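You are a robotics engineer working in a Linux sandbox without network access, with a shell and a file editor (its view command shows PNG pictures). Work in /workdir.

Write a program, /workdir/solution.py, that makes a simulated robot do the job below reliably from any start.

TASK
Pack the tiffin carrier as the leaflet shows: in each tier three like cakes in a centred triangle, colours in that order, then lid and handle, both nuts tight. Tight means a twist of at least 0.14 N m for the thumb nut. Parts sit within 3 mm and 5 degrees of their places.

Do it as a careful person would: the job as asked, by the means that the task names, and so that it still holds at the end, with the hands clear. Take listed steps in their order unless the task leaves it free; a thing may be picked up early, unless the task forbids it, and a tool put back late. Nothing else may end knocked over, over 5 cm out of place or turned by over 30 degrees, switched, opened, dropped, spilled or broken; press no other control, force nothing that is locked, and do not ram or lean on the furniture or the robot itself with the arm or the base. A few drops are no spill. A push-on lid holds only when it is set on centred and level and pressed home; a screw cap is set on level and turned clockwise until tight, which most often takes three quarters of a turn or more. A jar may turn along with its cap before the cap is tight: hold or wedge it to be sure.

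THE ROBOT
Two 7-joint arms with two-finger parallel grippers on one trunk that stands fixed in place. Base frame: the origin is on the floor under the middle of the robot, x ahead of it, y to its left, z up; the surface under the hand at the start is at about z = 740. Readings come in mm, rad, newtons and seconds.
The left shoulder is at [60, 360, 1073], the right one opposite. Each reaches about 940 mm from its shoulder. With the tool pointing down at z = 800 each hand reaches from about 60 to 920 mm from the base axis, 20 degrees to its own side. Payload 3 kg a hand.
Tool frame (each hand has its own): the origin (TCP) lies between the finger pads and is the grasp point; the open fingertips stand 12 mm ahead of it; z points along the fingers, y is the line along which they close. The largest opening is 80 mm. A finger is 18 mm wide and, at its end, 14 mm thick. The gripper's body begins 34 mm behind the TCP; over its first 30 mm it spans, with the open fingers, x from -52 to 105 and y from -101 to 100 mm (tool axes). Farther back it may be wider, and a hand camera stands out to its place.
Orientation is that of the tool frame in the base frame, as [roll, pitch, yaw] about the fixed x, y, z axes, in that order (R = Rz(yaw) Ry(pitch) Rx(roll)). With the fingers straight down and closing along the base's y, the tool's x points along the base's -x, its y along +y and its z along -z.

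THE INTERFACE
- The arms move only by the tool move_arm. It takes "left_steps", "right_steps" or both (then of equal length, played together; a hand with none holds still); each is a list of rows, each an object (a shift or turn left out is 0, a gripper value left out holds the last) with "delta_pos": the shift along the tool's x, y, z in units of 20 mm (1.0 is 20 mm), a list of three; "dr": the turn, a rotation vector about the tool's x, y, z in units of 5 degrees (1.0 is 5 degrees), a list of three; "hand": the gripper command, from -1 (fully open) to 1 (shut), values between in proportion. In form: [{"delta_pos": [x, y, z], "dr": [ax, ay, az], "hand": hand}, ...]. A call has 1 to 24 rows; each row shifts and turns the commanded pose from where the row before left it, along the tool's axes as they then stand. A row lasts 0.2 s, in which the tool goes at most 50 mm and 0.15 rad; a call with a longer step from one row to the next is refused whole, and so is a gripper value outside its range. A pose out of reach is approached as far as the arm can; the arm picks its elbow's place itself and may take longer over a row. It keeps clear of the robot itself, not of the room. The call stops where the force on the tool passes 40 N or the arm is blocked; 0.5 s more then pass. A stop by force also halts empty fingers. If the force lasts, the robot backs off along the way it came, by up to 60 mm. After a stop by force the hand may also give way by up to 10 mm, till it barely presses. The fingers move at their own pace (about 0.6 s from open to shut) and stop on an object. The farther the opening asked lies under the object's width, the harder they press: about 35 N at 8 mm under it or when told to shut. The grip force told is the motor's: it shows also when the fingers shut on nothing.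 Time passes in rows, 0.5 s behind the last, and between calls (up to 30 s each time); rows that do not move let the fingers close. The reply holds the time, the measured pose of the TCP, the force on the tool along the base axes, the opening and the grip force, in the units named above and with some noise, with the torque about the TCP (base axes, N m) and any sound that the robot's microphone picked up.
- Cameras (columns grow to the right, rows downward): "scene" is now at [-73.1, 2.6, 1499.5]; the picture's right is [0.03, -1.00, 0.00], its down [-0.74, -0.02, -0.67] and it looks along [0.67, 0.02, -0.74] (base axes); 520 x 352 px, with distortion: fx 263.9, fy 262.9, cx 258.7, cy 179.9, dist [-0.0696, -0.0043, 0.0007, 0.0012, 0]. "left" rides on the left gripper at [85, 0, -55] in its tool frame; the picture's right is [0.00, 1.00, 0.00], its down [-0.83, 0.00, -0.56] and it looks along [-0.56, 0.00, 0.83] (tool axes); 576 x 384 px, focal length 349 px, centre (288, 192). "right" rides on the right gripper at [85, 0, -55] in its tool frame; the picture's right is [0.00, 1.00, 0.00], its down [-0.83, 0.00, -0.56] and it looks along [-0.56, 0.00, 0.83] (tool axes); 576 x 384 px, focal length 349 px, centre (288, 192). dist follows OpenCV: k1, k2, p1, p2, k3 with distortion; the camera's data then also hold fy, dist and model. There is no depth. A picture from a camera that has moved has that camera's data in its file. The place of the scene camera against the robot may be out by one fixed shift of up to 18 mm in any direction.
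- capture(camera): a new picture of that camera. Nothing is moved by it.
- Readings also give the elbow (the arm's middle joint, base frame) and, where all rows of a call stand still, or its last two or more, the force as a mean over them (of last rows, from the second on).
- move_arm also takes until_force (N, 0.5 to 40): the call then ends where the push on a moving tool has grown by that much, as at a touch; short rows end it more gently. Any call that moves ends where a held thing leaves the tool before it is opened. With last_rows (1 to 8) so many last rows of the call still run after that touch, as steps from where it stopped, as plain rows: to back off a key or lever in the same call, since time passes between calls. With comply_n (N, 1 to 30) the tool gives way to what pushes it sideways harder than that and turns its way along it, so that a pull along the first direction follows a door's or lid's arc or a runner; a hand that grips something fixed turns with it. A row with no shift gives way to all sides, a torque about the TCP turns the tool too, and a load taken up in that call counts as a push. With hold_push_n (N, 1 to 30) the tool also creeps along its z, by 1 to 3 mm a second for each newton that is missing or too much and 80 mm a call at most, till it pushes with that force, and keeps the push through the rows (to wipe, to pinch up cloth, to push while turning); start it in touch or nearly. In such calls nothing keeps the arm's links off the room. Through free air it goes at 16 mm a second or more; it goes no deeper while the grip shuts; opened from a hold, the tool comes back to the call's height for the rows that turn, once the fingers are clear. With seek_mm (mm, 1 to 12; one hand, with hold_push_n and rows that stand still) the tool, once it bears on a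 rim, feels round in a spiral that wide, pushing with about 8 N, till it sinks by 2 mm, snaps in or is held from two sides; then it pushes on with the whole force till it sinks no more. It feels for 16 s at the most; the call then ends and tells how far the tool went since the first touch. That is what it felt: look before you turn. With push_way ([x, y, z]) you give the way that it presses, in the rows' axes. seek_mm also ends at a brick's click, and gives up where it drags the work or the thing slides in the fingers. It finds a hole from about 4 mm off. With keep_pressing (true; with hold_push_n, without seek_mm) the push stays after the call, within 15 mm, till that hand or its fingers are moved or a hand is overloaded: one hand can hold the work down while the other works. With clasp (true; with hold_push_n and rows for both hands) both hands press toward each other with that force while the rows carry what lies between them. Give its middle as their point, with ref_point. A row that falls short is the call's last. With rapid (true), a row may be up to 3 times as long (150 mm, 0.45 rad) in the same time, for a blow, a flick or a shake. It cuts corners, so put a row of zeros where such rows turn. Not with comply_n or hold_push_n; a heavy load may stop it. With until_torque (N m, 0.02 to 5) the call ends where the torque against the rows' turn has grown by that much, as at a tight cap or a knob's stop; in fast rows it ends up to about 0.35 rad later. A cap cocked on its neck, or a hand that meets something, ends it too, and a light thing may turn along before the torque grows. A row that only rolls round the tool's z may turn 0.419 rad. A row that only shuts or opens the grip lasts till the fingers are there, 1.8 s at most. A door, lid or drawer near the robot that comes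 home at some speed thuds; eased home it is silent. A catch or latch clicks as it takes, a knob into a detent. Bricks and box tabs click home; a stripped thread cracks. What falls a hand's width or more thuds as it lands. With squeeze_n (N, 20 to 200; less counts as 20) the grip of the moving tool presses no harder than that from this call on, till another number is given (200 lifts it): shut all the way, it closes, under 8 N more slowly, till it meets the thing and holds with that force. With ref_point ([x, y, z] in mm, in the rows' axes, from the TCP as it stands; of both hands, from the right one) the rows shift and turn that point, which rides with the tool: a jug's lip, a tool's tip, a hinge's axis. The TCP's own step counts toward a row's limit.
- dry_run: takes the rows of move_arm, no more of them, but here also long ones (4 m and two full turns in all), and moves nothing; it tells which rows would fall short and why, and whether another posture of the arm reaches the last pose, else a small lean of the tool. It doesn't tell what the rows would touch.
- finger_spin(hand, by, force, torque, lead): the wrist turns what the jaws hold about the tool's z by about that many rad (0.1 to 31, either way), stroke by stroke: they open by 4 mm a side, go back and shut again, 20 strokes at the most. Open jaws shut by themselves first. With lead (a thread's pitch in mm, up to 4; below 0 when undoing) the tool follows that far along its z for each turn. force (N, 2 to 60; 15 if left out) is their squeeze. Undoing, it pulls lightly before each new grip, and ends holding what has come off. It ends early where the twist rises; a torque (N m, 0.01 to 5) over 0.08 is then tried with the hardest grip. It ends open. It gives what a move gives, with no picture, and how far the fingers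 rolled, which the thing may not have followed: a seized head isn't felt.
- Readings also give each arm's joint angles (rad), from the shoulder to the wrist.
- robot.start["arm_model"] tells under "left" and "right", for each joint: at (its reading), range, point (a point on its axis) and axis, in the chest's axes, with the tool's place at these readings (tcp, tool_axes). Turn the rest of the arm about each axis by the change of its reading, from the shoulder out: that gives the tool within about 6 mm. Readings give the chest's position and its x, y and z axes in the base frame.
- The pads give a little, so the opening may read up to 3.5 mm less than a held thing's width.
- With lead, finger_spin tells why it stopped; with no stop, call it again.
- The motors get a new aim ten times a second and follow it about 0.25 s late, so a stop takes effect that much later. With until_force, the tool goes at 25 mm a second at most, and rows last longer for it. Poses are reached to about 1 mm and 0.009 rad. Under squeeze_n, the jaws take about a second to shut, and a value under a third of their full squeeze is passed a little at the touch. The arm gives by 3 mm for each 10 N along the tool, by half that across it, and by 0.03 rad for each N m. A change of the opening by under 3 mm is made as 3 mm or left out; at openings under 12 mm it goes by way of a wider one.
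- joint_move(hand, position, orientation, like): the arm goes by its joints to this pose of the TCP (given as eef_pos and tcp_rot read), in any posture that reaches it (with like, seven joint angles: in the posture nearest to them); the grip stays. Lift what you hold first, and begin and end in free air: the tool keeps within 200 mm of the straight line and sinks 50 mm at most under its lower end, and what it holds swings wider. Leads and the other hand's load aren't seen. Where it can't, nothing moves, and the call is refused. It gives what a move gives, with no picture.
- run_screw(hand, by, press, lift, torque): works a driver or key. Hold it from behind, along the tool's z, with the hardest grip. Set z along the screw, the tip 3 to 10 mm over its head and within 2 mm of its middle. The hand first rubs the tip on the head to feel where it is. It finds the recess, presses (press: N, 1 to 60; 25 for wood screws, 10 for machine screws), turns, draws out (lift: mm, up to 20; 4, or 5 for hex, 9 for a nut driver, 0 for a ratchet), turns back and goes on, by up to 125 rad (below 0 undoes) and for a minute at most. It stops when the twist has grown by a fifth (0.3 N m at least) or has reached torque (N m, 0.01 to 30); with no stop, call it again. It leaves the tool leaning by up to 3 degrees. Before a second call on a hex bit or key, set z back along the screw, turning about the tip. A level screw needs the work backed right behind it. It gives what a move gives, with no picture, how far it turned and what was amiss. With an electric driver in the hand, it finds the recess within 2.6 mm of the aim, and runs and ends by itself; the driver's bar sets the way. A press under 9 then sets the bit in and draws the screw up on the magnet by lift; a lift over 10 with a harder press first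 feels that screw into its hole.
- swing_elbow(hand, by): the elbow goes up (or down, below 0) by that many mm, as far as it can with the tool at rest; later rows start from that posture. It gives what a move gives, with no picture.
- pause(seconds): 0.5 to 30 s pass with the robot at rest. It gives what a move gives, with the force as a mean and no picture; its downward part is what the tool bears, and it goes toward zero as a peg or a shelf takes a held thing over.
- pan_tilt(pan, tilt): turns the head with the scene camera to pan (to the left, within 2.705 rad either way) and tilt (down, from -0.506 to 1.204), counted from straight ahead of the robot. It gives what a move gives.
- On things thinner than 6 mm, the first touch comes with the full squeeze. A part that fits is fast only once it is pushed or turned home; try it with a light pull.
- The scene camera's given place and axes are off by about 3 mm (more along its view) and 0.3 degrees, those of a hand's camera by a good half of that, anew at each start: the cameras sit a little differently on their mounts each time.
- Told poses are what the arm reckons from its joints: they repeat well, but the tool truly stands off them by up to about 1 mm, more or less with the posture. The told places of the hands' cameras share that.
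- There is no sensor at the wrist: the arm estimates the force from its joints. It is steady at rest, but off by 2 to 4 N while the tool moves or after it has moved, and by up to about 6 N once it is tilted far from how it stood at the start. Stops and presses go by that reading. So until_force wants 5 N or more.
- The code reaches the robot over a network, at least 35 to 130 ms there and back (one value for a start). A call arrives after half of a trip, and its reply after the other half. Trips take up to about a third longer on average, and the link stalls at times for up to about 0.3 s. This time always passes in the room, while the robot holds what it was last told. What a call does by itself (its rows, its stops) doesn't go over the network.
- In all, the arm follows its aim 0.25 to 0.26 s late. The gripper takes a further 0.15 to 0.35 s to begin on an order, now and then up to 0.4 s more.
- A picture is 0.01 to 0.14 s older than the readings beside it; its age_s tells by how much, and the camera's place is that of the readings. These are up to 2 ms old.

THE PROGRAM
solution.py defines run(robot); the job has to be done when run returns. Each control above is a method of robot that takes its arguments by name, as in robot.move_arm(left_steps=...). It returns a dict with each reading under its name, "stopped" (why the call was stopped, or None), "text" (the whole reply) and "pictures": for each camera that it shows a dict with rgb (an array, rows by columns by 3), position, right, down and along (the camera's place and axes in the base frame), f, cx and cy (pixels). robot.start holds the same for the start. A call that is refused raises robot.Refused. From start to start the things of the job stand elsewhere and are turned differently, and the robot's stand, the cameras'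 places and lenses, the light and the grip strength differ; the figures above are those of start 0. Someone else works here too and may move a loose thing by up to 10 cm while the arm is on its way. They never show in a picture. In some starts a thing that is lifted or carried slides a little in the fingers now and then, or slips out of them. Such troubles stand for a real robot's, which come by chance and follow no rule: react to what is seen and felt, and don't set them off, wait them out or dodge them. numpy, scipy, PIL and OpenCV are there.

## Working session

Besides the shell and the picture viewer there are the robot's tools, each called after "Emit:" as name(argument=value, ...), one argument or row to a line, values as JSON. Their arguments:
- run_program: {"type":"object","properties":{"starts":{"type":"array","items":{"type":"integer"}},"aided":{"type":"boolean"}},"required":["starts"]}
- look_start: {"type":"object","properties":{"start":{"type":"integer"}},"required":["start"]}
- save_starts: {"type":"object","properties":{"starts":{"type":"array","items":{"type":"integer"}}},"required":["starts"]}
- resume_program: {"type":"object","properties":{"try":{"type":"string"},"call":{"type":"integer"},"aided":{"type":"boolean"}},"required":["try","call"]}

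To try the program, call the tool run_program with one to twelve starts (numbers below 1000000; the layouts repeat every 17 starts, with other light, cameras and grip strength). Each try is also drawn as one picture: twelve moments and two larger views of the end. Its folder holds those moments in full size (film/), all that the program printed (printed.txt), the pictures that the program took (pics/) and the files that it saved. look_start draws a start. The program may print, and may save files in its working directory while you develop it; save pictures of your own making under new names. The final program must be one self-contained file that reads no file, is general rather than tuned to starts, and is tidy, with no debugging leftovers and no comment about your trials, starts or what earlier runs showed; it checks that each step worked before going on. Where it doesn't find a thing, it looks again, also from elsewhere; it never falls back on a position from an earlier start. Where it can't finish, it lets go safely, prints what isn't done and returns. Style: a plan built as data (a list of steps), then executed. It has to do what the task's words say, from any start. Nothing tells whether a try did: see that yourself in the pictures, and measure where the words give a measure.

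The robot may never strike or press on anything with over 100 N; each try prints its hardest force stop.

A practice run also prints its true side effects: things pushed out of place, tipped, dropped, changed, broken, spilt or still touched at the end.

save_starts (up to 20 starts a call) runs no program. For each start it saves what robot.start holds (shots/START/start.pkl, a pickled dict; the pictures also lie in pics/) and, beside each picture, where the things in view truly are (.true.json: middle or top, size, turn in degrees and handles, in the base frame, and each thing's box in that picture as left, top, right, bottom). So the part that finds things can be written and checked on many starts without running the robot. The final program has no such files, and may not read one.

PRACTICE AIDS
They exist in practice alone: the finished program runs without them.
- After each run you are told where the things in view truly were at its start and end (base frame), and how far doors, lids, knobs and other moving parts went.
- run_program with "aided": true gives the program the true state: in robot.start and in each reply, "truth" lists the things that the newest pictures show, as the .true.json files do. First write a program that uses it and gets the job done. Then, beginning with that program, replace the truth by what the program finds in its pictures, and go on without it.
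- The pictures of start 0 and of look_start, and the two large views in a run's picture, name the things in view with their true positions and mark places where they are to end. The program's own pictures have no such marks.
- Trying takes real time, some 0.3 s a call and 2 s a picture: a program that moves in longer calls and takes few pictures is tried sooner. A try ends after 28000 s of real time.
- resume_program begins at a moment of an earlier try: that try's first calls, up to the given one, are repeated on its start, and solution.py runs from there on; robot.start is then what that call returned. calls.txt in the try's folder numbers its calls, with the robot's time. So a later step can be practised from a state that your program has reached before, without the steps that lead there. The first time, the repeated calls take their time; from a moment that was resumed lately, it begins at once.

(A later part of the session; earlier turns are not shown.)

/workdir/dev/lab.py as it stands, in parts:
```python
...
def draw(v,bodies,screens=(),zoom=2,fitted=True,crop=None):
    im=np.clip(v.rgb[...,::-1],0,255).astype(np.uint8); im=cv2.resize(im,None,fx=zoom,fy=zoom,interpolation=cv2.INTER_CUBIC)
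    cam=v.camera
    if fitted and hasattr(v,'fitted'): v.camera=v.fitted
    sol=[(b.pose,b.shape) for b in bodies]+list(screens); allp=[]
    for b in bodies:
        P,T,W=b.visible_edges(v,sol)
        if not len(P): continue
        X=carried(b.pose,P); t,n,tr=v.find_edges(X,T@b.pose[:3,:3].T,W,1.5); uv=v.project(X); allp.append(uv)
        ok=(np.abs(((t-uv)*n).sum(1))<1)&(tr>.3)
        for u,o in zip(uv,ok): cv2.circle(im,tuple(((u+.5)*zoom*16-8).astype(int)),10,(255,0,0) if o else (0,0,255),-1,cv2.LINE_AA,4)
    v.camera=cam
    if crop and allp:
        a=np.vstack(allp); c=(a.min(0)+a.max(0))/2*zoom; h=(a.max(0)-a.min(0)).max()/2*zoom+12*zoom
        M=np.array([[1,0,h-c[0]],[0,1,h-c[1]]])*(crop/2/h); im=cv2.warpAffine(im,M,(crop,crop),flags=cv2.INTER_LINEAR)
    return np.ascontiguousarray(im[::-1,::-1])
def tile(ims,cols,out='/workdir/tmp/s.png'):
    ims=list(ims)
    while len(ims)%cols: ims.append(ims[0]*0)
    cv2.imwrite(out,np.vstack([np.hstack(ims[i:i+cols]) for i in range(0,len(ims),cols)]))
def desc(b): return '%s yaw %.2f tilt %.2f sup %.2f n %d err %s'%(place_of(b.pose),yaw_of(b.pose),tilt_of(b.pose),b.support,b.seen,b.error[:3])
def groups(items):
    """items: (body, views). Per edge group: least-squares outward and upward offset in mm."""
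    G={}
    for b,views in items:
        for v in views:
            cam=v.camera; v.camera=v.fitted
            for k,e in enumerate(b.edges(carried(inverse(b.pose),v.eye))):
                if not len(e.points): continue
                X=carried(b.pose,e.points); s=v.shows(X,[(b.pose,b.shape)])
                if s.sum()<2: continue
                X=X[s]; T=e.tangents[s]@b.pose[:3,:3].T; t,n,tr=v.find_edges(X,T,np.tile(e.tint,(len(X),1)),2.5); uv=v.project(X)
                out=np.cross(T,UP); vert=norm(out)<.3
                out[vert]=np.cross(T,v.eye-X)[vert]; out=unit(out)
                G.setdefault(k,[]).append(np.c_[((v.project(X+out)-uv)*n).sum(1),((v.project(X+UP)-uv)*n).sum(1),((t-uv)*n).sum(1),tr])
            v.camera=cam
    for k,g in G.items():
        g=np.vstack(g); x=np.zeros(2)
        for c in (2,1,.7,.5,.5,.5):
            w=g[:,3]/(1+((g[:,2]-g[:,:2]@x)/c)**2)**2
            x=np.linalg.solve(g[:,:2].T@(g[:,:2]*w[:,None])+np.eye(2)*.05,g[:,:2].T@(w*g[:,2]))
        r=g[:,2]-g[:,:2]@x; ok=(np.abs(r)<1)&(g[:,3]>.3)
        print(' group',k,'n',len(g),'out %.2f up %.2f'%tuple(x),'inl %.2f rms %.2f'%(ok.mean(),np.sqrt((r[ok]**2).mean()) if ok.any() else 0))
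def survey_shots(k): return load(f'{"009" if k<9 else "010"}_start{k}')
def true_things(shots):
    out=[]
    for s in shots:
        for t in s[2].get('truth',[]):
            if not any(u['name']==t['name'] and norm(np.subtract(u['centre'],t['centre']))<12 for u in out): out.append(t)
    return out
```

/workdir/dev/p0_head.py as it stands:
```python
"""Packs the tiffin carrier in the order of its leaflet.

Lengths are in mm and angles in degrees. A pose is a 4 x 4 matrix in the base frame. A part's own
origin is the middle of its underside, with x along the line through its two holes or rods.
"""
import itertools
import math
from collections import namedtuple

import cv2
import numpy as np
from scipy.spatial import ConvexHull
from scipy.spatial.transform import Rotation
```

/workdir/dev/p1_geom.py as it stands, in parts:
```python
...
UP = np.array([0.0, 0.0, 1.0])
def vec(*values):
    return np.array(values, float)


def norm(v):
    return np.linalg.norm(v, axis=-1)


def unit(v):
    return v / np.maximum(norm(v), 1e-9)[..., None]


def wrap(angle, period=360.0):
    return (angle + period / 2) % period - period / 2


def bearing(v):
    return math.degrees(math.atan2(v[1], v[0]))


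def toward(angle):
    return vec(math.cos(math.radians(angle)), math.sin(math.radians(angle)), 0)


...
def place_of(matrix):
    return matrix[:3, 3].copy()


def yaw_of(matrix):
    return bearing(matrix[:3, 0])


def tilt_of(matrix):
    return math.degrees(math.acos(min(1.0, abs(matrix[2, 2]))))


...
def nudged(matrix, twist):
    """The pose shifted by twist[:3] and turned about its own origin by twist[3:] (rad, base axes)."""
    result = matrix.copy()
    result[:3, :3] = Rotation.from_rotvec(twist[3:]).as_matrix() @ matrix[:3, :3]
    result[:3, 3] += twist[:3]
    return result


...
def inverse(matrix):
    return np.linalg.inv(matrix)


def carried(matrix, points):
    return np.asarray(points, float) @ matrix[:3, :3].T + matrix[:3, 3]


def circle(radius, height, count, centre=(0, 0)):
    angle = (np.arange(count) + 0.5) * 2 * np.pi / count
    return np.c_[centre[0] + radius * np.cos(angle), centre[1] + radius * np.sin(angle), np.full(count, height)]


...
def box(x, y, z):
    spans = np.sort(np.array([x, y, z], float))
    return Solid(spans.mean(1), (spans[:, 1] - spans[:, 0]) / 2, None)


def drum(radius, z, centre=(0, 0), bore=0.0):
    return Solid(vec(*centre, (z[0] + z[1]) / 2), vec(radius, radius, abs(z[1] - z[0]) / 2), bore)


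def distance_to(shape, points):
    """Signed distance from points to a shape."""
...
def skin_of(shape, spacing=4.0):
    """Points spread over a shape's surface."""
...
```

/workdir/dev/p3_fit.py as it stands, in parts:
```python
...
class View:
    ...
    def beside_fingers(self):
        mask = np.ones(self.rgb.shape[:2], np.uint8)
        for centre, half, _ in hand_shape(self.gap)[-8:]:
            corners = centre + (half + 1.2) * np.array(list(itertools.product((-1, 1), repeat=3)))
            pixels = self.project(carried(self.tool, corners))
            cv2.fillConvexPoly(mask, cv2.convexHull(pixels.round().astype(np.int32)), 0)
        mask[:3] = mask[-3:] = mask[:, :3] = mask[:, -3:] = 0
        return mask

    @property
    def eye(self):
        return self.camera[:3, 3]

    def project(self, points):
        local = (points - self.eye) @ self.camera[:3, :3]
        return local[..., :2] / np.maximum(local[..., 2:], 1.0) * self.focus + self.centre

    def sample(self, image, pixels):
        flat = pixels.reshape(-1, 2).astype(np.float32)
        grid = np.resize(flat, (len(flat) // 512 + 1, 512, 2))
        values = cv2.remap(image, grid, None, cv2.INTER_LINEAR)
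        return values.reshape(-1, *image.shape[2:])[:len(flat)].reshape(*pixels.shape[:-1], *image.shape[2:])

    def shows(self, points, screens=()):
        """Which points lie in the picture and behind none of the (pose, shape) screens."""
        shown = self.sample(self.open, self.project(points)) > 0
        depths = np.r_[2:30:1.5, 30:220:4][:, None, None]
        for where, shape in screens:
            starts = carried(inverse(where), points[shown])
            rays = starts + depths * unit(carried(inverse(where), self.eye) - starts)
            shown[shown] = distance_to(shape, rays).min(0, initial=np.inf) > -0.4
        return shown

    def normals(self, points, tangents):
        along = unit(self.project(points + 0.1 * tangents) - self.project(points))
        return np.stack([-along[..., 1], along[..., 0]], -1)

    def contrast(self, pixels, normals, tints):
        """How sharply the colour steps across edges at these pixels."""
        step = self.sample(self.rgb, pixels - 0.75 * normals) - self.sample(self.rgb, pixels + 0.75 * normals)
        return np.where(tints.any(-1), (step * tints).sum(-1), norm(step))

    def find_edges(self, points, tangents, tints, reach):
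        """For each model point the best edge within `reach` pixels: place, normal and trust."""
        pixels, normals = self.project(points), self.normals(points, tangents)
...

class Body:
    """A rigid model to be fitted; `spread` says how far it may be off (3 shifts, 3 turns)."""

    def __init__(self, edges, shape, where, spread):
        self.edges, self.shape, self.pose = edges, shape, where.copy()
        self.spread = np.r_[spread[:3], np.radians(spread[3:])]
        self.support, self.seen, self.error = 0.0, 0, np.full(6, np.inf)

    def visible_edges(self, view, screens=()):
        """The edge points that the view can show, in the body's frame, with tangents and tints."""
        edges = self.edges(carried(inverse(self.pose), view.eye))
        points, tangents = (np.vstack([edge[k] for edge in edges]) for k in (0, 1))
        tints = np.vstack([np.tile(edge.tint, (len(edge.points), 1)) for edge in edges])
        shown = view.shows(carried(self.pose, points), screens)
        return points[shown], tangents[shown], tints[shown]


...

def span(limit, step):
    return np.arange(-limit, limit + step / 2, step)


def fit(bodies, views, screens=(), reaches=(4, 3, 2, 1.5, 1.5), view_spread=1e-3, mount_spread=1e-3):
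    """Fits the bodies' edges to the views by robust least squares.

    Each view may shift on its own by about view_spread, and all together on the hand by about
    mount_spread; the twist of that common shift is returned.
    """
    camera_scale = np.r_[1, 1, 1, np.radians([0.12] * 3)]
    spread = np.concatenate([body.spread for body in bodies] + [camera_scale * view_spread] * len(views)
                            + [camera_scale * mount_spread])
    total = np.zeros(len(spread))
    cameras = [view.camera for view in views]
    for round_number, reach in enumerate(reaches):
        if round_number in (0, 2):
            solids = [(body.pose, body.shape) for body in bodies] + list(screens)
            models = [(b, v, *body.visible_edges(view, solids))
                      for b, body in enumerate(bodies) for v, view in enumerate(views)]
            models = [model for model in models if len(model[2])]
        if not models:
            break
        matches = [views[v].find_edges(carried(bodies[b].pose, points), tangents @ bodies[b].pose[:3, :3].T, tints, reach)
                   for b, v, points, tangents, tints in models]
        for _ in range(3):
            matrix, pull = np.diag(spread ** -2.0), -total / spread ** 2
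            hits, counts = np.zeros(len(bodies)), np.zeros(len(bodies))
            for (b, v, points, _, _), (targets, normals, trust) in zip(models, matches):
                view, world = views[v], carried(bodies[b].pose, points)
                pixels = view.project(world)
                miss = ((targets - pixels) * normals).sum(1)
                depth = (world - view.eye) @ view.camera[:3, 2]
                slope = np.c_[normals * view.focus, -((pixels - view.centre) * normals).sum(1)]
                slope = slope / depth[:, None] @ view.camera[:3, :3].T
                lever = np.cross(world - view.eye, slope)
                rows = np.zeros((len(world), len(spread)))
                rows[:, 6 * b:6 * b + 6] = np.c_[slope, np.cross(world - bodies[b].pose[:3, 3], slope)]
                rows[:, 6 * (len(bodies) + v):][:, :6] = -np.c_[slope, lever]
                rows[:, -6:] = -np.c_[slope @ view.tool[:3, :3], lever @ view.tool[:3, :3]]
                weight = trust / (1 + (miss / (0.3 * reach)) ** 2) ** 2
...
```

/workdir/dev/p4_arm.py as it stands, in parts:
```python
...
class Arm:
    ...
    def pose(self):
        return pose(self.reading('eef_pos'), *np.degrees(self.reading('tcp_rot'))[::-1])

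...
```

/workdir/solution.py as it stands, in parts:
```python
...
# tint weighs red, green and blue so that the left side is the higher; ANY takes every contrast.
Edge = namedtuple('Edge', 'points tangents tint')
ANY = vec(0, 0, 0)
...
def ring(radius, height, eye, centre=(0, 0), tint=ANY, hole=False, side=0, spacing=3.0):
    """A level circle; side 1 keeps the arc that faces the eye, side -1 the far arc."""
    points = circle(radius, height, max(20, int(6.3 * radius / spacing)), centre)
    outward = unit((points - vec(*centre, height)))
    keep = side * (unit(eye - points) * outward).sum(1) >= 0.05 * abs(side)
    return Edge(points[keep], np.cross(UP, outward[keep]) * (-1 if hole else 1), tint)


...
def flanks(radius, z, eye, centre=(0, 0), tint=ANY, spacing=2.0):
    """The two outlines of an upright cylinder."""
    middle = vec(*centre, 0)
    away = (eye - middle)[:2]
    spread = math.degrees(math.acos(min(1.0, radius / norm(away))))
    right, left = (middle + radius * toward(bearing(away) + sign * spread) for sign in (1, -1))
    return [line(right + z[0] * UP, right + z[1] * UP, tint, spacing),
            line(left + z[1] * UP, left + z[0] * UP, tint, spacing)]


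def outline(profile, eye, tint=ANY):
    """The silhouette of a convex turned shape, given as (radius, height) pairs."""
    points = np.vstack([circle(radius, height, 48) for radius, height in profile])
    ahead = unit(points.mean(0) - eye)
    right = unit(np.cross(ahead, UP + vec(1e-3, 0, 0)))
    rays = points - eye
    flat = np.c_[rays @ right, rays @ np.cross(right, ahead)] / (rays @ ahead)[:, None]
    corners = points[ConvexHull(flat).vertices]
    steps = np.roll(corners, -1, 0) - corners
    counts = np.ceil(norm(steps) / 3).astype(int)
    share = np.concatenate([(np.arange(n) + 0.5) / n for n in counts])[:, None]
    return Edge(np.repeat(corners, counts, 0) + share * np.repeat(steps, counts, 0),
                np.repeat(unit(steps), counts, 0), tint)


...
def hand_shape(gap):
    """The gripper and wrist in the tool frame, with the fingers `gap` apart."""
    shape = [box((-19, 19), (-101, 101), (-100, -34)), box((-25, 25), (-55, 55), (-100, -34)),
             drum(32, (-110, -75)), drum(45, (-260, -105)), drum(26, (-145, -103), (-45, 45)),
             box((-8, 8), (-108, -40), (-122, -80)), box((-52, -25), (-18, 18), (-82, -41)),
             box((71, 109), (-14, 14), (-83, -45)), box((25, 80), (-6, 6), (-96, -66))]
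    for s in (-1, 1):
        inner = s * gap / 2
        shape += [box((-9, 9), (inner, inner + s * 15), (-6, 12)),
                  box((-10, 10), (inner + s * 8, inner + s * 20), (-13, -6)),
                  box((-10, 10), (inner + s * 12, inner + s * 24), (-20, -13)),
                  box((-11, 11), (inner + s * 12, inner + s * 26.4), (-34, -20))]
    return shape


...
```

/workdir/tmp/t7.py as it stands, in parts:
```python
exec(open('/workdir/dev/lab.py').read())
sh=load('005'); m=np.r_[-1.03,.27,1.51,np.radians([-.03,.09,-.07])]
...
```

```bash
cd /workdir; cat > dev/p2_parts.py <<'E'


# ---------------------------------------------------------------- the parts

TABLE = 740.0
HOLES = (-79.0, 79.0)
ROD_TOP, DISH_FLOOR, DISH_RIM = 180.0, 8.0, 12.0
TIER_RIM, TIER_FLOOR, EAR_UNDER, EAR_TOP = 47.0, 6.0, 34.0, 39.0
KNOB_TOP, BAR_TOP, NUT_TOP, TRAY_TOP = 30.0, 5.0, 14.0, 6.0

# An edge is a run of points with tangents, the part lying to the left as the camera sees it. Its
# tint weighs red, green and blue so that the left side is the higher; ANY takes every contrast.
Edge = namedtuple('Edge', 'points tangents tint')
ANY, LIGHT = vec(0, 0, 0), vec(0.58, 0.58, 0.58)


def ring(radius, height, eye, centre=(0, 0), tint=ANY, hole=False, side=0, spacing=3.0):
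    """A level circle; side 1 keeps the arc that faces the eye, side -1 the far arc."""
    points = circle(radius, height, max(20, int(6.3 * radius / spacing)), centre)
    outward = unit((points - vec(*centre, height)))
    keep = side * (unit(eye - points) * outward).sum(1) >= 0.05 * abs(side)
    return Edge(points[keep], np.cross(UP, outward[keep]) * (-1 if hole else 1), tint)


def line(start, end, tint=ANY, spacing=2.0):
    start, end = vec(*start), vec(*end)
    count = max(2, int(norm(end - start) / spacing))
    share = (np.arange(count)[:, None] + 0.5) / count
    return Edge(start + share * (end - start), np.tile(unit(end - start), (count, 1)), tint)


def flanks(radius, z, eye, centre=(0, 0), tint=ANY, spacing=2.0):
    """The two outlines of an upright cylinder."""
    middle = vec(*centre, 0)
    away = (eye - middle)[:2]
    spread = math.degrees(math.acos(min(1.0, radius / norm(away))))
    right, left = (middle + radius * toward(bearing(away) + sign * spread) for sign in (1, -1))
    return [line(right + z[0] * UP, right + z[1] * UP, tint, spacing),
            line(left + z[1] * UP, left + z[0] * UP, tint, spacing)]


def outline(profile, eye, tint):
    """The silhouette of a convex turned shape, given as (radius, height) pairs."""
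    points = np.vstack([circle(radius, height, 60) for radius, height in profile])
    ahead = unit(points.mean(0) - eye)
    right = unit(np.cross(ahead, UP + vec(1e-3, 0, 0)))
    rays = points - eye
    flat = np.c_[rays @ right, rays @ np.cross(right, ahead)] / (rays @ ahead)[:, None]
    corners = points[ConvexHull(flat).vertices]
    steps = np.roll(corners, -1, 0) - corners
    counts = np.ceil(norm(steps) / 2.5).astype(int)
    share = np.concatenate([(np.arange(n) + 0.5) / n for n in counts])[:, None]
    return Edge(np.repeat(corners, counts, 0) + share * np.repeat(steps, counts, 0),
                np.repeat(unit(steps), counts, 0), tint)


def frame_edges(eye):
    edges = [ring(64.9, DISH_RIM, eye), ring(61.4, DISH_RIM - 0.4, eye, hole=True, side=-1)]
    for x in HOLES:
        corners = [np.sign(x) * vec(along, across, 0) + 4.5 * UP
                   for along, across in ((67, -11), (90, -11), (90, 11), (67, 11))]
        edges += [line(a, b) for a, b in zip(corners, corners[1:])]
        edges += flanks(3.1, (8, ROD_TOP - 24), eye, (x, 0), spacing=4)
        edges += flanks(3.0, (ROD_TOP - 22, ROD_TOP - 2), eye, (x, 0), spacing=0.8)
        edges.append(ring(2.0, ROD_TOP, eye, (x, 0), side=-1))
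    return edges


def tier_edges(eye):
    edges = [ring(64.0, TIER_RIM, eye, side=-1), ring(64.0, TIER_RIM - 0.3, eye, tint=LIGHT, side=1),
             ring(61.0, TIER_RIM, eye, tint=LIGHT, hole=True), *flanks(64.0, (6, TIER_RIM - 4), eye, spacing=3)]
    for x in HOLES:
        ear = ring(9.5, EAR_TOP, eye, (x, 0), spacing=1.2)
        free = np.abs(ear.points[:, 0]) > abs(x) - 6
        edges += [Edge(ear.points[free], ear.tangents[free], ANY),
                  ring(4.45, EAR_TOP, eye, (x, 0), hole=True, spacing=0.9)]
    return edges


def lid_edges(eye):
    return [ring(65.3, 7.2, eye, tint=vec(-0.3, 0.9, 0.3)), ring(17.5, 29.0, eye, tint=-LIGHT, side=-1, spacing=2),
            ring(16.5, 15.0, eye, tint=-LIGHT, side=1, spacing=2), *flanks(17.1, (18, 27), eye, tint=-LIGHT)]


def handle_edges(eye):
    corners = [(x, y, BAR_TOP) for x, y in ((-91, -11), (91, -11), (91, 11), (-91, 11), (-91, -11))]
    edges = [line(a, b) for a, b in zip(corners, corners[1:])]
    for s in (-1, 1):
        edges += [line((37 * s, -8 * s, 41.7), (37 * s, 8 * s, 41.7), LIGHT, spacing=1),
                  line((34 * s, 8 * s, 41.7), (34 * s, -8 * s, 41.7), LIGHT, spacing=1)]
    return edges + [ring(4.5, BAR_TOP, eye, (x, 0), hole=True, spacing=0.8) for x in HOLES]


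def nut_edges(eye):
    return [ring(12.8, NUT_TOP, eye, tint=vec(0.4, 0.8, -0.45), spacing=1.5),
            ring(3.0, NUT_TOP, eye, tint=vec(0.7, 0.7, 0), hole=True, spacing=0.8)]


def ang_ku_edges(eye):
    return [outline([(18.1, 1.8), (18.6, 9.4), (16.3, 16.9), (10.6, 20.9)], eye, vec(0.7, -0.7, -0.1))]


def pandan_edges(eye):
    return [outline([(18.5, 18.2), (16.0, 21.6)], eye, vec(-0.55, 0.8, -0.25)),
            ring(9.2, 22.0, eye, tint=vec(0.6, 0.3, 0.75), spacing=2)]


def apam_edges(eye):
    return [outline([(17.6, 14.7), (18.7, 17.8), (15.0, 24.8)], eye, vec(0.4, 0.4, -0.8))]


# Bounds on log(red / green), log(blue / green) and green in a balanced picture.
COLOURS = {
    'table': ((0.22, -0.42, 30), (0.42, -0.16, 160)),
    'steel': ((-0.03, -0.21, 95), (0.14, 0.08, 999)),
    'slate': ((-0.22, -0.06, 20), (0.04, 0.25, 125)),
    'mint': ((-0.50, -0.45, 45), (-0.07, -0.06, 999)),
    'pink': ((0.22, -0.10, 40), (0.70, 0.18, 999)),
    'cream': ((0.02, -0.56, 70), (0.20, -0.21, 999)),
    'brass': ((0.22, -3.00, 55), (0.48, -0.68, 150)),
    'red': ((0.70, -1.00, 5), (3.00, 0.35, 999)),
    'leaf': ((-1.20, -2.00, 20), (-0.18, -0.45, 999)),
    'yellow': ((-0.02, -3.00, 105), (0.28, -0.70, 999)),
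}

# A patch is a level solid that shows a colour from above, or that must not show it.
Patch = namedtuple('Patch', 'colour solid wanted', defaults=[True])


def disc(colour, height, radius, bore=0.0, wanted=True):
    return Patch(colour, drum(radius, (height - 1, height + 1), bore=bore), wanted)


def strip(colour, height, x, y, wanted=True):
    return Patch(colour, box(x, y, (height - 1, height + 1)), wanted)


class Kind:
    """What a sort of thing looks like. Turned by `period` it looks the same; 0 stands for round."""

    def __init__(self, name, shape, patches, edges=None, period=0, yaws=(0,), roughness=0.0):
        self.name, self.shape, self.patches, self.edges = name, shape, patches, edges
        self.period, self.yaws, self.roughness = period, yaws, roughness
        self.skin = skin_of(shape)
        self.radius, self.height = norm(self.skin[:, :2]).max(), self.skin[:, 2].max()


def tier_kind(name, colour):
    shape = [drum(64, (0, TIER_FLOOR)), drum(64, (0, TIER_RIM), bore=61),
             *(drum(9.5, (EAR_UNDER, EAR_TOP), (x, 0), bore=4.45) for x in HOLES)]
    patches = [disc(colour, 40, 22), disc(colour, TIER_RIM, 61, 45), disc(colour, TIER_RIM, 78, 68, False)]
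    return Kind(name, shape, patches, tier_edges, period=180)


def cake_kind(name, height, edges, patches, roughness):
    return Kind(name, [drum(18.5, (0, height - 4)), drum(15, (0, height))], patches, edges, roughness=roughness)


FRAME = Kind('frame', [drum(65, (0, DISH_FLOOR)), drum(65, (0, DISH_RIM), bore=61), box((-90, 90), (-11, 11), (0, 4.5)),
                       *(drum(3, (0, ROD_TOP), (x, 0)) for x in HOLES)],
             [disc('steel', 10, 58), disc('table', 10, 82, 70)], frame_edges, period=180)
GREEN_TIER, PINK_TIER = tier_kind('green tier', 'mint'), tier_kind('pink tier', 'pink')
CREAM_TIER = tier_kind('cream tier', 'cream')
LID = Kind('lid', [drum(65, (0, 7)), drum(48, (0, 11)), drum(28, (0, 14)), drum(17, (0, KNOB_TOP))],
           [disc('mint', 10, 60, 36), disc('slate', 28, 14)], lid_edges)
HANDLE = Kind('handle', [box((-91, 91), (-11, 11), (0, BAR_TOP)), box((-37, 37), (-8, 8), (28, 43.5)),
                         *(box((s * 34, s * 37), (-8, 8), (0, 41.7)) for s in (-1, 1))],
              [strip('steel', 5, (55, 89), (-9, 9)), strip('steel', 5, (-89, -55), (-9, 9)),
               strip('steel', 5, (-89, 89), (15, 23), False), strip('steel', 5, (-89, 89), (-23, -15), False),
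               strip('steel', 36, (-28, 28), (-4, 4), False)], handle_edges, period=180, yaws=range(0, 180, 5))
NUT = Kind('thumb nut', [drum(13, (0, NUT_TOP))], [disc('brass', 13, 10.5, 5), disc('brass', 13, 22, 16, False)],
           nut_edges, roughness=0.15)
ANG_KU = cake_kind('red cake', 22, ang_ku_edges, [disc('red', 16, 14), disc('red', 16, 27, 22, False)], 0.4)
PANDAN = cake_kind('green cake', 23, pandan_edges, [disc('steel', 25, 5), disc('leaf', 23, 17, 12.5)], 0.4)
APAM = cake_kind('yellow cake', 26, apam_edges, [disc('yellow', 24, 15), disc('yellow', 24, 27, 22, False)], 0.7)
TRAY = Kind('tray', [box((-66, 66), (-166, 166), (0, TRAY_TOP))],
            [strip('leaf', 6, (-58, 58), (-158, 158)), strip('table', 6, (-66, 66), (-166, 166), False)],
            yaws=range(-20, 21, 2))
LEAFLET = Kind('leaflet', [box((0.577 * z - 4, 0.577 * z + 16), (-215, 215), (z, z + 18)) for z in range(0, 270, 18)],
               [strip('steel', 14, (2, 14), (-205, 205)), strip('steel', 90, (40, 64), (-205, 205)),
                strip('table', 0, (-24, -6), (-205, 205))], yaws=range(-20, 21, 2))
CAKES, TIERS = (ANG_KU, PANDAN, APAM), (GREEN_TIER, PINK_TIER, CREAM_TIER)
STOCK = {TRAY: 1, LEAFLET: 1, FRAME: 1, LID: 1, HANDLE: 1, **dict.fromkeys(TIERS, 1), **dict.fromkeys(CAKES, 3), NUT: 2}


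class Thing:
    """One thing in the room; `support` is the share of its edges that the last fit found."""

    def __init__(self, kind, where):
        self.kind, self.pose = kind, where.copy()
        self.support, self.seen = 0.0, 0

    @property
    def place(self):
        return place_of(self.pose)

    @property
    def skin(self):
        return carried(self.pose, self.kind.skin)

    def distance(self, points):
        return distance_to(self.kind.shape, carried(inverse(self.pose), points))


def hand_shape(gap):
    """The gripper and wrist in the tool frame, with the fingers `gap` apart."""
    shape = [box((-19, 19), (-101, 101), (-100, -34)), box((-25, 25), (-55, 55), (-100, -34)),
             drum(32, (-110, -75)), drum(45, (-260, -105)), drum(26, (-145, -103), (-45, 45)),
             box((-8, 8), (-108, -40), (-122, -80)), box((-52, -25), (-18, 18), (-82, -41)),
             box((71, 109), (-14, 14), (-83, -45)), box((25, 80), (-6, 6), (-96, -66))]
    return shape + finger_shape(gap)


def finger_shape(gap):
    sections = ((9, 0, 15, (-6, 12)), (10, 8, 20, (-13, -6)), (10, 12, 24, (-20, -13)), (11, 12, 26.4, (-34, -20)))
    return [box((-half, half), (s * (gap / 2 + inner), s * (gap / 2 + outer)), z)
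            for half, inner, outer, z in sections for s in (-1, 1)]
E
python3 - <<'E'
s=open('/workdir/dev/p3_fit.py').read()
s=s.replace("hand_shape(self.gap)[-8:]","finger_shape(self.gap)")
a=s.index('    def shows('); b=s.index('    def normals')
s=s[:a]+'''    def shows(self, points, screens=()):
        """Which points lie in the picture and behind none of the screening things."""
        shown = self.sample(self.open, self.project(points)) > 0
        depths = np.r_[2:30:1.5, 30:200:3][:, None, None]
        for thing in screens:
            rays = points[shown] + depths * unit(self.eye - points[shown])
            near = norm(rays[..., :2] - thing.place[:2]) < thing.kind.radius + 8
            hidden = np.zeros(near.shape, bool)
            hidden[near] = thing.distance(rays[near]) < -0.4 - 3 * thing.kind.roughness
            shown[shown] = ~hidden.any(0)
        return shown

    def edges_of(self, thing, screens=()):
        """The thing's edge points that this view can show, in its own frame, with tangents and tints."""
        edges = thing.kind.edges(carried(inverse(thing.pose), self.eye))
        points, tangents = (np.vstack([edge[k] for edge in edges]) for k in (0, 1))
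        tints = np.vstack([np.tile(edge.tint, (len(edge.points), 1)) for edge in edges])
        shown = self.shows(carried(thing.pose, points), screens)
        return points[shown], tangents[shown], tints[shown]

'''+s[b:]
a=s.index('class Body:')
s=s[:a]+'''def span(limit, step):
    return np.arange(-limit, limit + step / 2, step)


def search(thing, views, x=(0,), y=(0,), z=(0,), yaw=(0,), screens=()):
    """Moves the thing by that one of the shifts and turns under which its edges stand out best."""
    twists = np.array([(*shift, 0, 0, math.radians(turn)) for *shift, turn in itertools.product(x, y, z, yaw)])
    turns = (Rotation.from_rotvec(twists[:, 3:]).as_matrix() @ thing.pose[:3, :3]).transpose(0, 2, 1)
    score = np.zeros(len(twists))
    for view in views:
        points, tangents, tints = (part[::2] for part in view.edges_of(thing, screens))
        if len(points):
            world = points @ turns + (thing.place + twists[:, :3])[:, None]
            pixels = view.project(world)
            contrast = view.contrast(pixels, view.normals(world, tangents @ turns), tints)
            score += (np.clip(contrast, -10, 30) * view.sample(view.open, pixels)).sum(1)
    thing.pose = nudged(thing.pose, twists[score.argmax()])


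def fit(freedom, views, screens=(), reaches=(4, 3, 2, 1.5, 1.5), view_spread=0.1, mount_spread=1e-3):
    """Fits things' edges to the views by robust least squares.

    `freedom` gives for each thing how far it may be off: sideways, in height, in tilt and in yaw.
    Each view may shift on its own by about view_spread, and all together on the hand by about
    mount_spread; the twist of that common shift is returned.
    """
    things = list(freedom)
    camera_spread = np.r_[1, 1, 1, np.radians([0.12] * 3)]
    spread = np.concatenate([np.r_[side, side, height, np.radians([tilt, tilt, yaw if thing.kind.period else 1e-3])]
                             for thing, (side, height, tilt, yaw) in freedom.items()]
                            + [camera_spread * view_spread] * len(views) + [camera_spread * mount_spread])
    total, cameras = np.zeros(len(spread)), [view.camera for view in views]
    for round_number, reach in enumerate(reaches):
        if round_number in (0, 2):
            models = [(t, v, *view.edges_of(thing, {*things, *screens}))
                      for t, thing in enumerate(things) for v, view in enumerate(views)]
        matches = []
        for t, v, points, tangents, tints in models:
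            if len(points):
                thing, view = things[t], views[v]
                slack = thing.kind.roughness * view.focus / norm(thing.place - view.eye)
                found = view.find_edges(carried(thing.pose, points), tangents @ thing.pose[:3, :3].T, tints, reach + 2 * slack)
                matches.append((t, v, points, slack, *found))
        for _ in range(3):
            matrix, pull = np.diag(spread ** -2.0), -total / spread ** 2
            hits, counts = np.zeros((2, len(things)))
            for t, v, points, slack, targets, normals, trust in matches:
                view, world = views[v], carried(things[t].pose, points)
                pixels = view.project(world)
                miss = ((targets - pixels) * normals).sum(1)
                slope = np.c_[normals * view.focus, -((pixels - view.centre) * normals).sum(1)]
                slope = slope / ((world - view.eye) @ view.camera[:3, 2])[:, None] @ view.camera[:3, :3].T
                lever = np.cross(world - view.eye, slope)
                rows = np.zeros((len(world), len(spread) // 6, 6))
                rows[:, t] = np.c_[slope, np.cross(world - things[t].place, slope)]
                rows[:, len(things) + v] = -np.c_[slope, lever]
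                rows[:, -1] = -np.c_[slope @ view.tool[:3, :3], lever @ view.tool[:3, :3]]
                rows = rows.reshape(len(world), -1)
                weight = trust / (1 + (miss / (0.3 * reach + 2 * slack)) ** 2) ** 2 / (1 + slack ** 2)
                matrix += rows.T @ (rows * weight[:, None])
                pull += rows.T @ (weight * miss)
                hits[t] += ((np.abs(miss) < 1 + 1.5 * slack) & (trust > 0.3)).sum()
                counts[t] += len(miss)
            step = np.linalg.solve(matrix, pull)
            total += step
            twists = step.reshape(-1, 6)
            for thing, twist, hit, count in zip(things, twists, hits, counts):
                thing.pose, thing.support, thing.seen = nudged(thing.pose, twist), hit / max(count, 1), int(hit)
            for view, twist in zip(views, twists[len(things):]):
                view.camera = nudged(view.camera, twist + (twists[-1].reshape(2, 3) @ view.tool[:3, :3].T).ravel())
    for view, camera in zip(views, cameras):
        view.fitted = view.camera  # DEV
        view.camera = camera
    return total[-6:]


class Chart:
    """Views laid over one another on a level grid, to find things by their colours."""

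    CELL = 2.0

    def __init__(self, views, low, high):
        self.views, self.low = views, vec(*low[:2])
        self.size = tuple(int(cells) for cells in (vec(*high[:2]) - self.low) / self.CELL)
        self.layers = {}

    def layer(self, colour, height):
        """For each cell at that height, the share of the views that show the colour there."""
        if (colour, height) not in self.layers:
            sums = np.zeros((*self.size[::-1], 2), np.float32)
            for view in self.views:
                plane = np.c_[self.CELL * np.eye(3)[:, :2], vec(*self.low, height) - view.eye]
                lens = np.array([[view.focus, 0, view.centre[0]], [0, view.focus, view.centre[1]], [0, 0, 1]])
                image = np.dstack([view.colour_mask(colour) * view.steepness, view.steepness])
                sums += cv2.warpPerspective(image, lens @ view.camera[:3, :3].T @ plane, self.size,
                                            flags=cv2.INTER_LINEAR | cv2.WARP_INVERSE_MAP)
            self.layers[colour, height] = sums[..., 0] / (sums[..., 1] + 1e-4)
        return self.layers[colour, height]

    def likeness(self, kind, yaw, level):
        steps = span(self.CELL * int(kind.radius / self.CELL + 12), self.CELL)
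        score = 1.0
        for colour, solid, wanted in kind.patches:
            grid = np.stack([*np.meshgrid(steps, steps), np.full((len(steps),) * 2, solid.centre[2])], -1)
            kernel = np.float32(distance_to([solid], carried(pose(yaw=-yaw), grid)) <= 0)
            share = cv2.filter2D(self.layer(colour, level + solid.centre[2]), -1, kernel / kernel.sum(),
                                 borderType=cv2.BORDER_CONSTANT)
            score = score * (share if wanted else 1 - share)
        return score

    def find(self, kind, level=TABLE):
        """Yields likely things of a kind, the likeliest first."""
        scores = np.array([self.likeness(kind, yaw, level) for yaw in kind.yaws])
        best = scores.max(0)
        while best.max() > 0.2:
            row, column = np.unravel_index(best.argmax(), best.shape)
            thing = Thing(kind, pose((*(self.low + self.CELL * vec(column, row)), level),
                                     kind.yaws[scores[:, row, column].argmax()]))
            thing.likeness = best.max()  # DEV
            yield thing
            cv2.circle(best, (int(column), int(row)), int(1.4 * kind.radius / self.CELL), 0, -1)
'''
s=s.replace('''    @property
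    def eye(self):
        return self.camera[:3, 3]
''','''    @property
    def eye(self):
        return self.camera[:3, 3]

    @functools.cached_property
    def steepness(self):
        """A weight for each pixel: high where it looks straight down, zero behind the fingers."""
        rows, columns = np.indices(self.open.shape)
        rays = np.dstack([columns - self.centre[0], rows - self.centre[1], np.full(rows.shape, self.focus)])
        return np.float32(self.open * np.maximum(-unit(rays) @ self.camera[2, :3], 0) ** 6)

    @functools.cached_property
    def chroma(self):
        rgb = self.rgb + 4
        return np.dstack([np.log(rgb[..., ::2] / rgb[..., 1:2]), rgb[..., 1]])

    def colour_mask(self, colour):
        return cv2.inRange(self.chroma, *COLOURS[colour]) > 0
''')
open('/workdir/dev/p3_fit.py','w').write(s)
s=open('/workdir/dev/p0_head.py').read().replace("import itertools","import functools\nimport itertools"); open('/workdir/dev/p0_head.py','w').write(s)
s=open('/workdir/dev/lab.py').read()
s=s.replace("sol=[(b.pose,b.shape) for b in bodies]+list(screens)","sol=list(bodies)+list(screens)").replace("b.visible_edges(v,sol)","v.edges_of(b,sol)").replace("if fitted and hasattr","if fitted and hasattr")
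s=s.replace("n %d err %s'%(place_of(b.pose),yaw_of(b.pose),tilt_of(b.pose),b.support,b.seen,b.error[:3])","n %d'%(place_of(b.pose),yaw_of(b.pose),tilt_of(b.pose),b.support,b.seen)")
s=s.replace("enumerate(b.edges(","enumerate(b.kind.edges(").replace("v.shows(X,[(b.pose,b.shape)])","v.shows(X,[b])")
s+='''KEY={'frame':'frame','green tier':'tier','pink tier':'tier','cream tier':'tier','lid':'lid','handle':'handle','thumb nut':'nut','red cake':'ang','green cake':'pandan','yellow cake':'apam'}
def match(thing,T):
    c=[t for t in T if KEY.get(thing.kind.name,'#') in t['name']]
    if not c: return None
    t=min(c,key=lambda t:norm(vec(*t['centre'][:2])-thing.place[:2]))
    return np.r_[thing.place[:2]-t['centre'][:2],thing.place[2]-(t['centre'][2]-t['size'][2]/2),wrap(yaw_of(thing.pose)-t['yaw'],180) if thing.kind.period else 0]
'''
open('/workdir/dev/lab.py','w').write(s)
E
cat > tmp/t8.py <<'E'
exec(open('/workdir/dev/lab.py').read())
import time
for k in range(17):
    sh=survey_shots(k); T=true_things(sh); vs=[view(s) for s in sh[:8]]
    t0=time.time(); ch=Chart(vs,(300,-760),(1120,800)); o=[]
    for kind,n in STOCK.items():
        c=list(itertools.islice(ch.find(kind),n+1)); e=[match(t,T) for t in c[:n]]
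        e=[norm(x[:2]) for x in e if x is not None and (kind is not NUT or norm(x[:2])<50)]
        o.append('%s %.2f/%.2f%s'%(kind.name[:1]+kind.name.split()[-1][:2],c[n-1].likeness if len(c)>=n else 0,c[n].likeness if len(c)>n else 0,' e%.0f'%max(e) if e else ''))
    print(k,'%.0fs'%(time.time()-t0),'|'.join(o).replace('0.','.').replace('/.00',''))
E
python3 tmp/t8.py
```

```text
0 4s ttr .94|lle .91|ffr .87/.41 e1|lli .87 e4|hha .90/.77 e1|gti .92/.37 e2|pti .85 e1|cti .79 e2|rca .92/.22 e5|gca .62/.29 e2|yca .94/.23 e3|tnu 1.00/.78 e2
1 4s ttr .92|lle .90|ffr .87/.40 e2|lli .91 e2|hha .82/.64 e3|gti .87/.39 e3|pti .84 e5|cti .89 e3|rca .94/.22 e8|gca .88/.33 e6|yca .99 e7|tnu .98/.45 e1
2 4s ttr .92|lle .89|ffr .86/.44 e3|lli .98 e1|hha .81/.75 e1|gti .82/.36 e5|pti .77 e4|cti .86 e1|rca .93/.21 e7|gca .83/.38 e6|yca .99 e8|tnu .99/.33 e3
3 4s ttr .93|lle .92|ffr .86/.42 e4|lli .99 e0|hha .80/.76 e2|gti .80/.39 e7|pti .75 e3|cti .83 e4|rca .94/.23 e4|gca .83/.28 e4|yca .98/.22 e3|tnu .99/.32 e3
4 4s ttr .91|lle .90|ffr .87/.43 e4|lli .96 e0|hha .84/.84 e662|gti .87/.36 e4|pti .82 e4|cti .87 e5|rca 1.00/.23 e5|gca .82/.27 e5|yca .99/.20 e6|tnu 1.00/.55 e3
5 4s ttr .95|lle .87/.20|ffr .88/.38 e2|lli .93 e4|hha .82/.72 e4|gti .90/.37 e5|pti .75 e1|cti .82 e5|rca .96/.24 e4|gca .80/.32 e4|yca .98 e4|tnu .99/.42 e2
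6 4s ttr .94|lle .88|ffr .87/.38 e3|lli .97 e4|hha .83/.35 e1|gti .84/.37 e3|pti .77 e1|cti .83 e1|rca .97/.23 e4|gca .87/.30 e2|yca .99/.21 e2|tnu 1.00/.28 e3
7 4s ttr .92|lle .88|ffr .87/.40 e4|lli .89 e4|hha .82/.75 e1|gti .86/.37 e1|pti .82 e4|cti .90 e1|rca .96/.22 e4|gca .81/.34 e4|yca 1.00 e3|tnu 1.00/.33 e4
8 5s ttr .91|lle .93|ffr .86/.41 e1|lli .94 e2|hha .79/.71 e1|gti .82/.34 e3|pti .77 e4|cti .89 e2|rca .93/.23 e5|gca .65/.39 e6|yca .99 e3|tnu 1.00/.37 e0
9 5s ttr .96|lle .92|ffr .86/.42 e1|lli .98 e3|hha .82/.36 e1|gti .89/.41 e1|pti .83 e2|cti .82 e5|rca .91/.21 e5|gca .73/.38 e1|yca .99 e3|tnu .98/.29 e1
10 4s ttr .93|lle .91|ffr .87/.41 e3|lli .94 e1|hha .85/.83 e685|gti .86/.35 e4|pti .73 e1|cti .84 e3|rca .95/.22 e5|gca .60/.34 e4|yca .92/.20 e2|tnu 1.00/.27 e2
11 4s ttr .98|lle .92|ffr .88/.41 e1|lli .92 e5|hha .81/.65 e1|gti .85/.37 e0|pti .89 e3|cti .85 e3|rca .92/.25 e4|gca .87/.31 e3|yca .97/.32 e3|tnu .85/.52 e2
12 4s ttr .94|lle .93|ffr .88/.40 e4|lli .99 e2|hha .75/.53 e2|gti .83/.39 e4|pti .81 e1|cti .88 e2|rca .97/.24 e3|gca .75/.34 e2|yca .98/.22 e4|tnu 1.00/.31 e2
13 4s ttr .90|lle .92|ffr .87/.41 e4|lli .98 e2|hha .87/.73 e1|gti .81/.40 e3|pti .84 e1|cti .83 e3|rca .95/.25 e2|gca .69/.28 e2|yca 1.00 e3|tnu 1.00/.29 e2
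14 4s ttr .95|lle .84|ffr .84/.40 e4|lli .92 e4|hha .81/.72 e2|gti .85/.38 e2|pti .86 e0|cti .90 e1|rca .96/.26 e3|gca .77/.38 e2|yca .99/.60 e3|tnu .85/.40 e1
15 4s ttr .92|lle .94|ffr .86/.39 e4|lli 1.00 e0|hha .81/.67 e2|gti .81/.39 e5|pti .77 e4|cti .88 e3|rca .88/.26 e7|gca .79/.32 e4|yca .99 e2|tnu 1.00/.27 e1
16 4s ttr .95|lle .89/.49|ffr .87/.41 e2|lli .88 e2|hha .88/.58 e1|gti .84/.38 e2|pti .85 e2|cti .90 e1|rca .93/.21 e3|gca .77/.28 e4|yca .98/.34 e4|tnu .98/.79 e1
```

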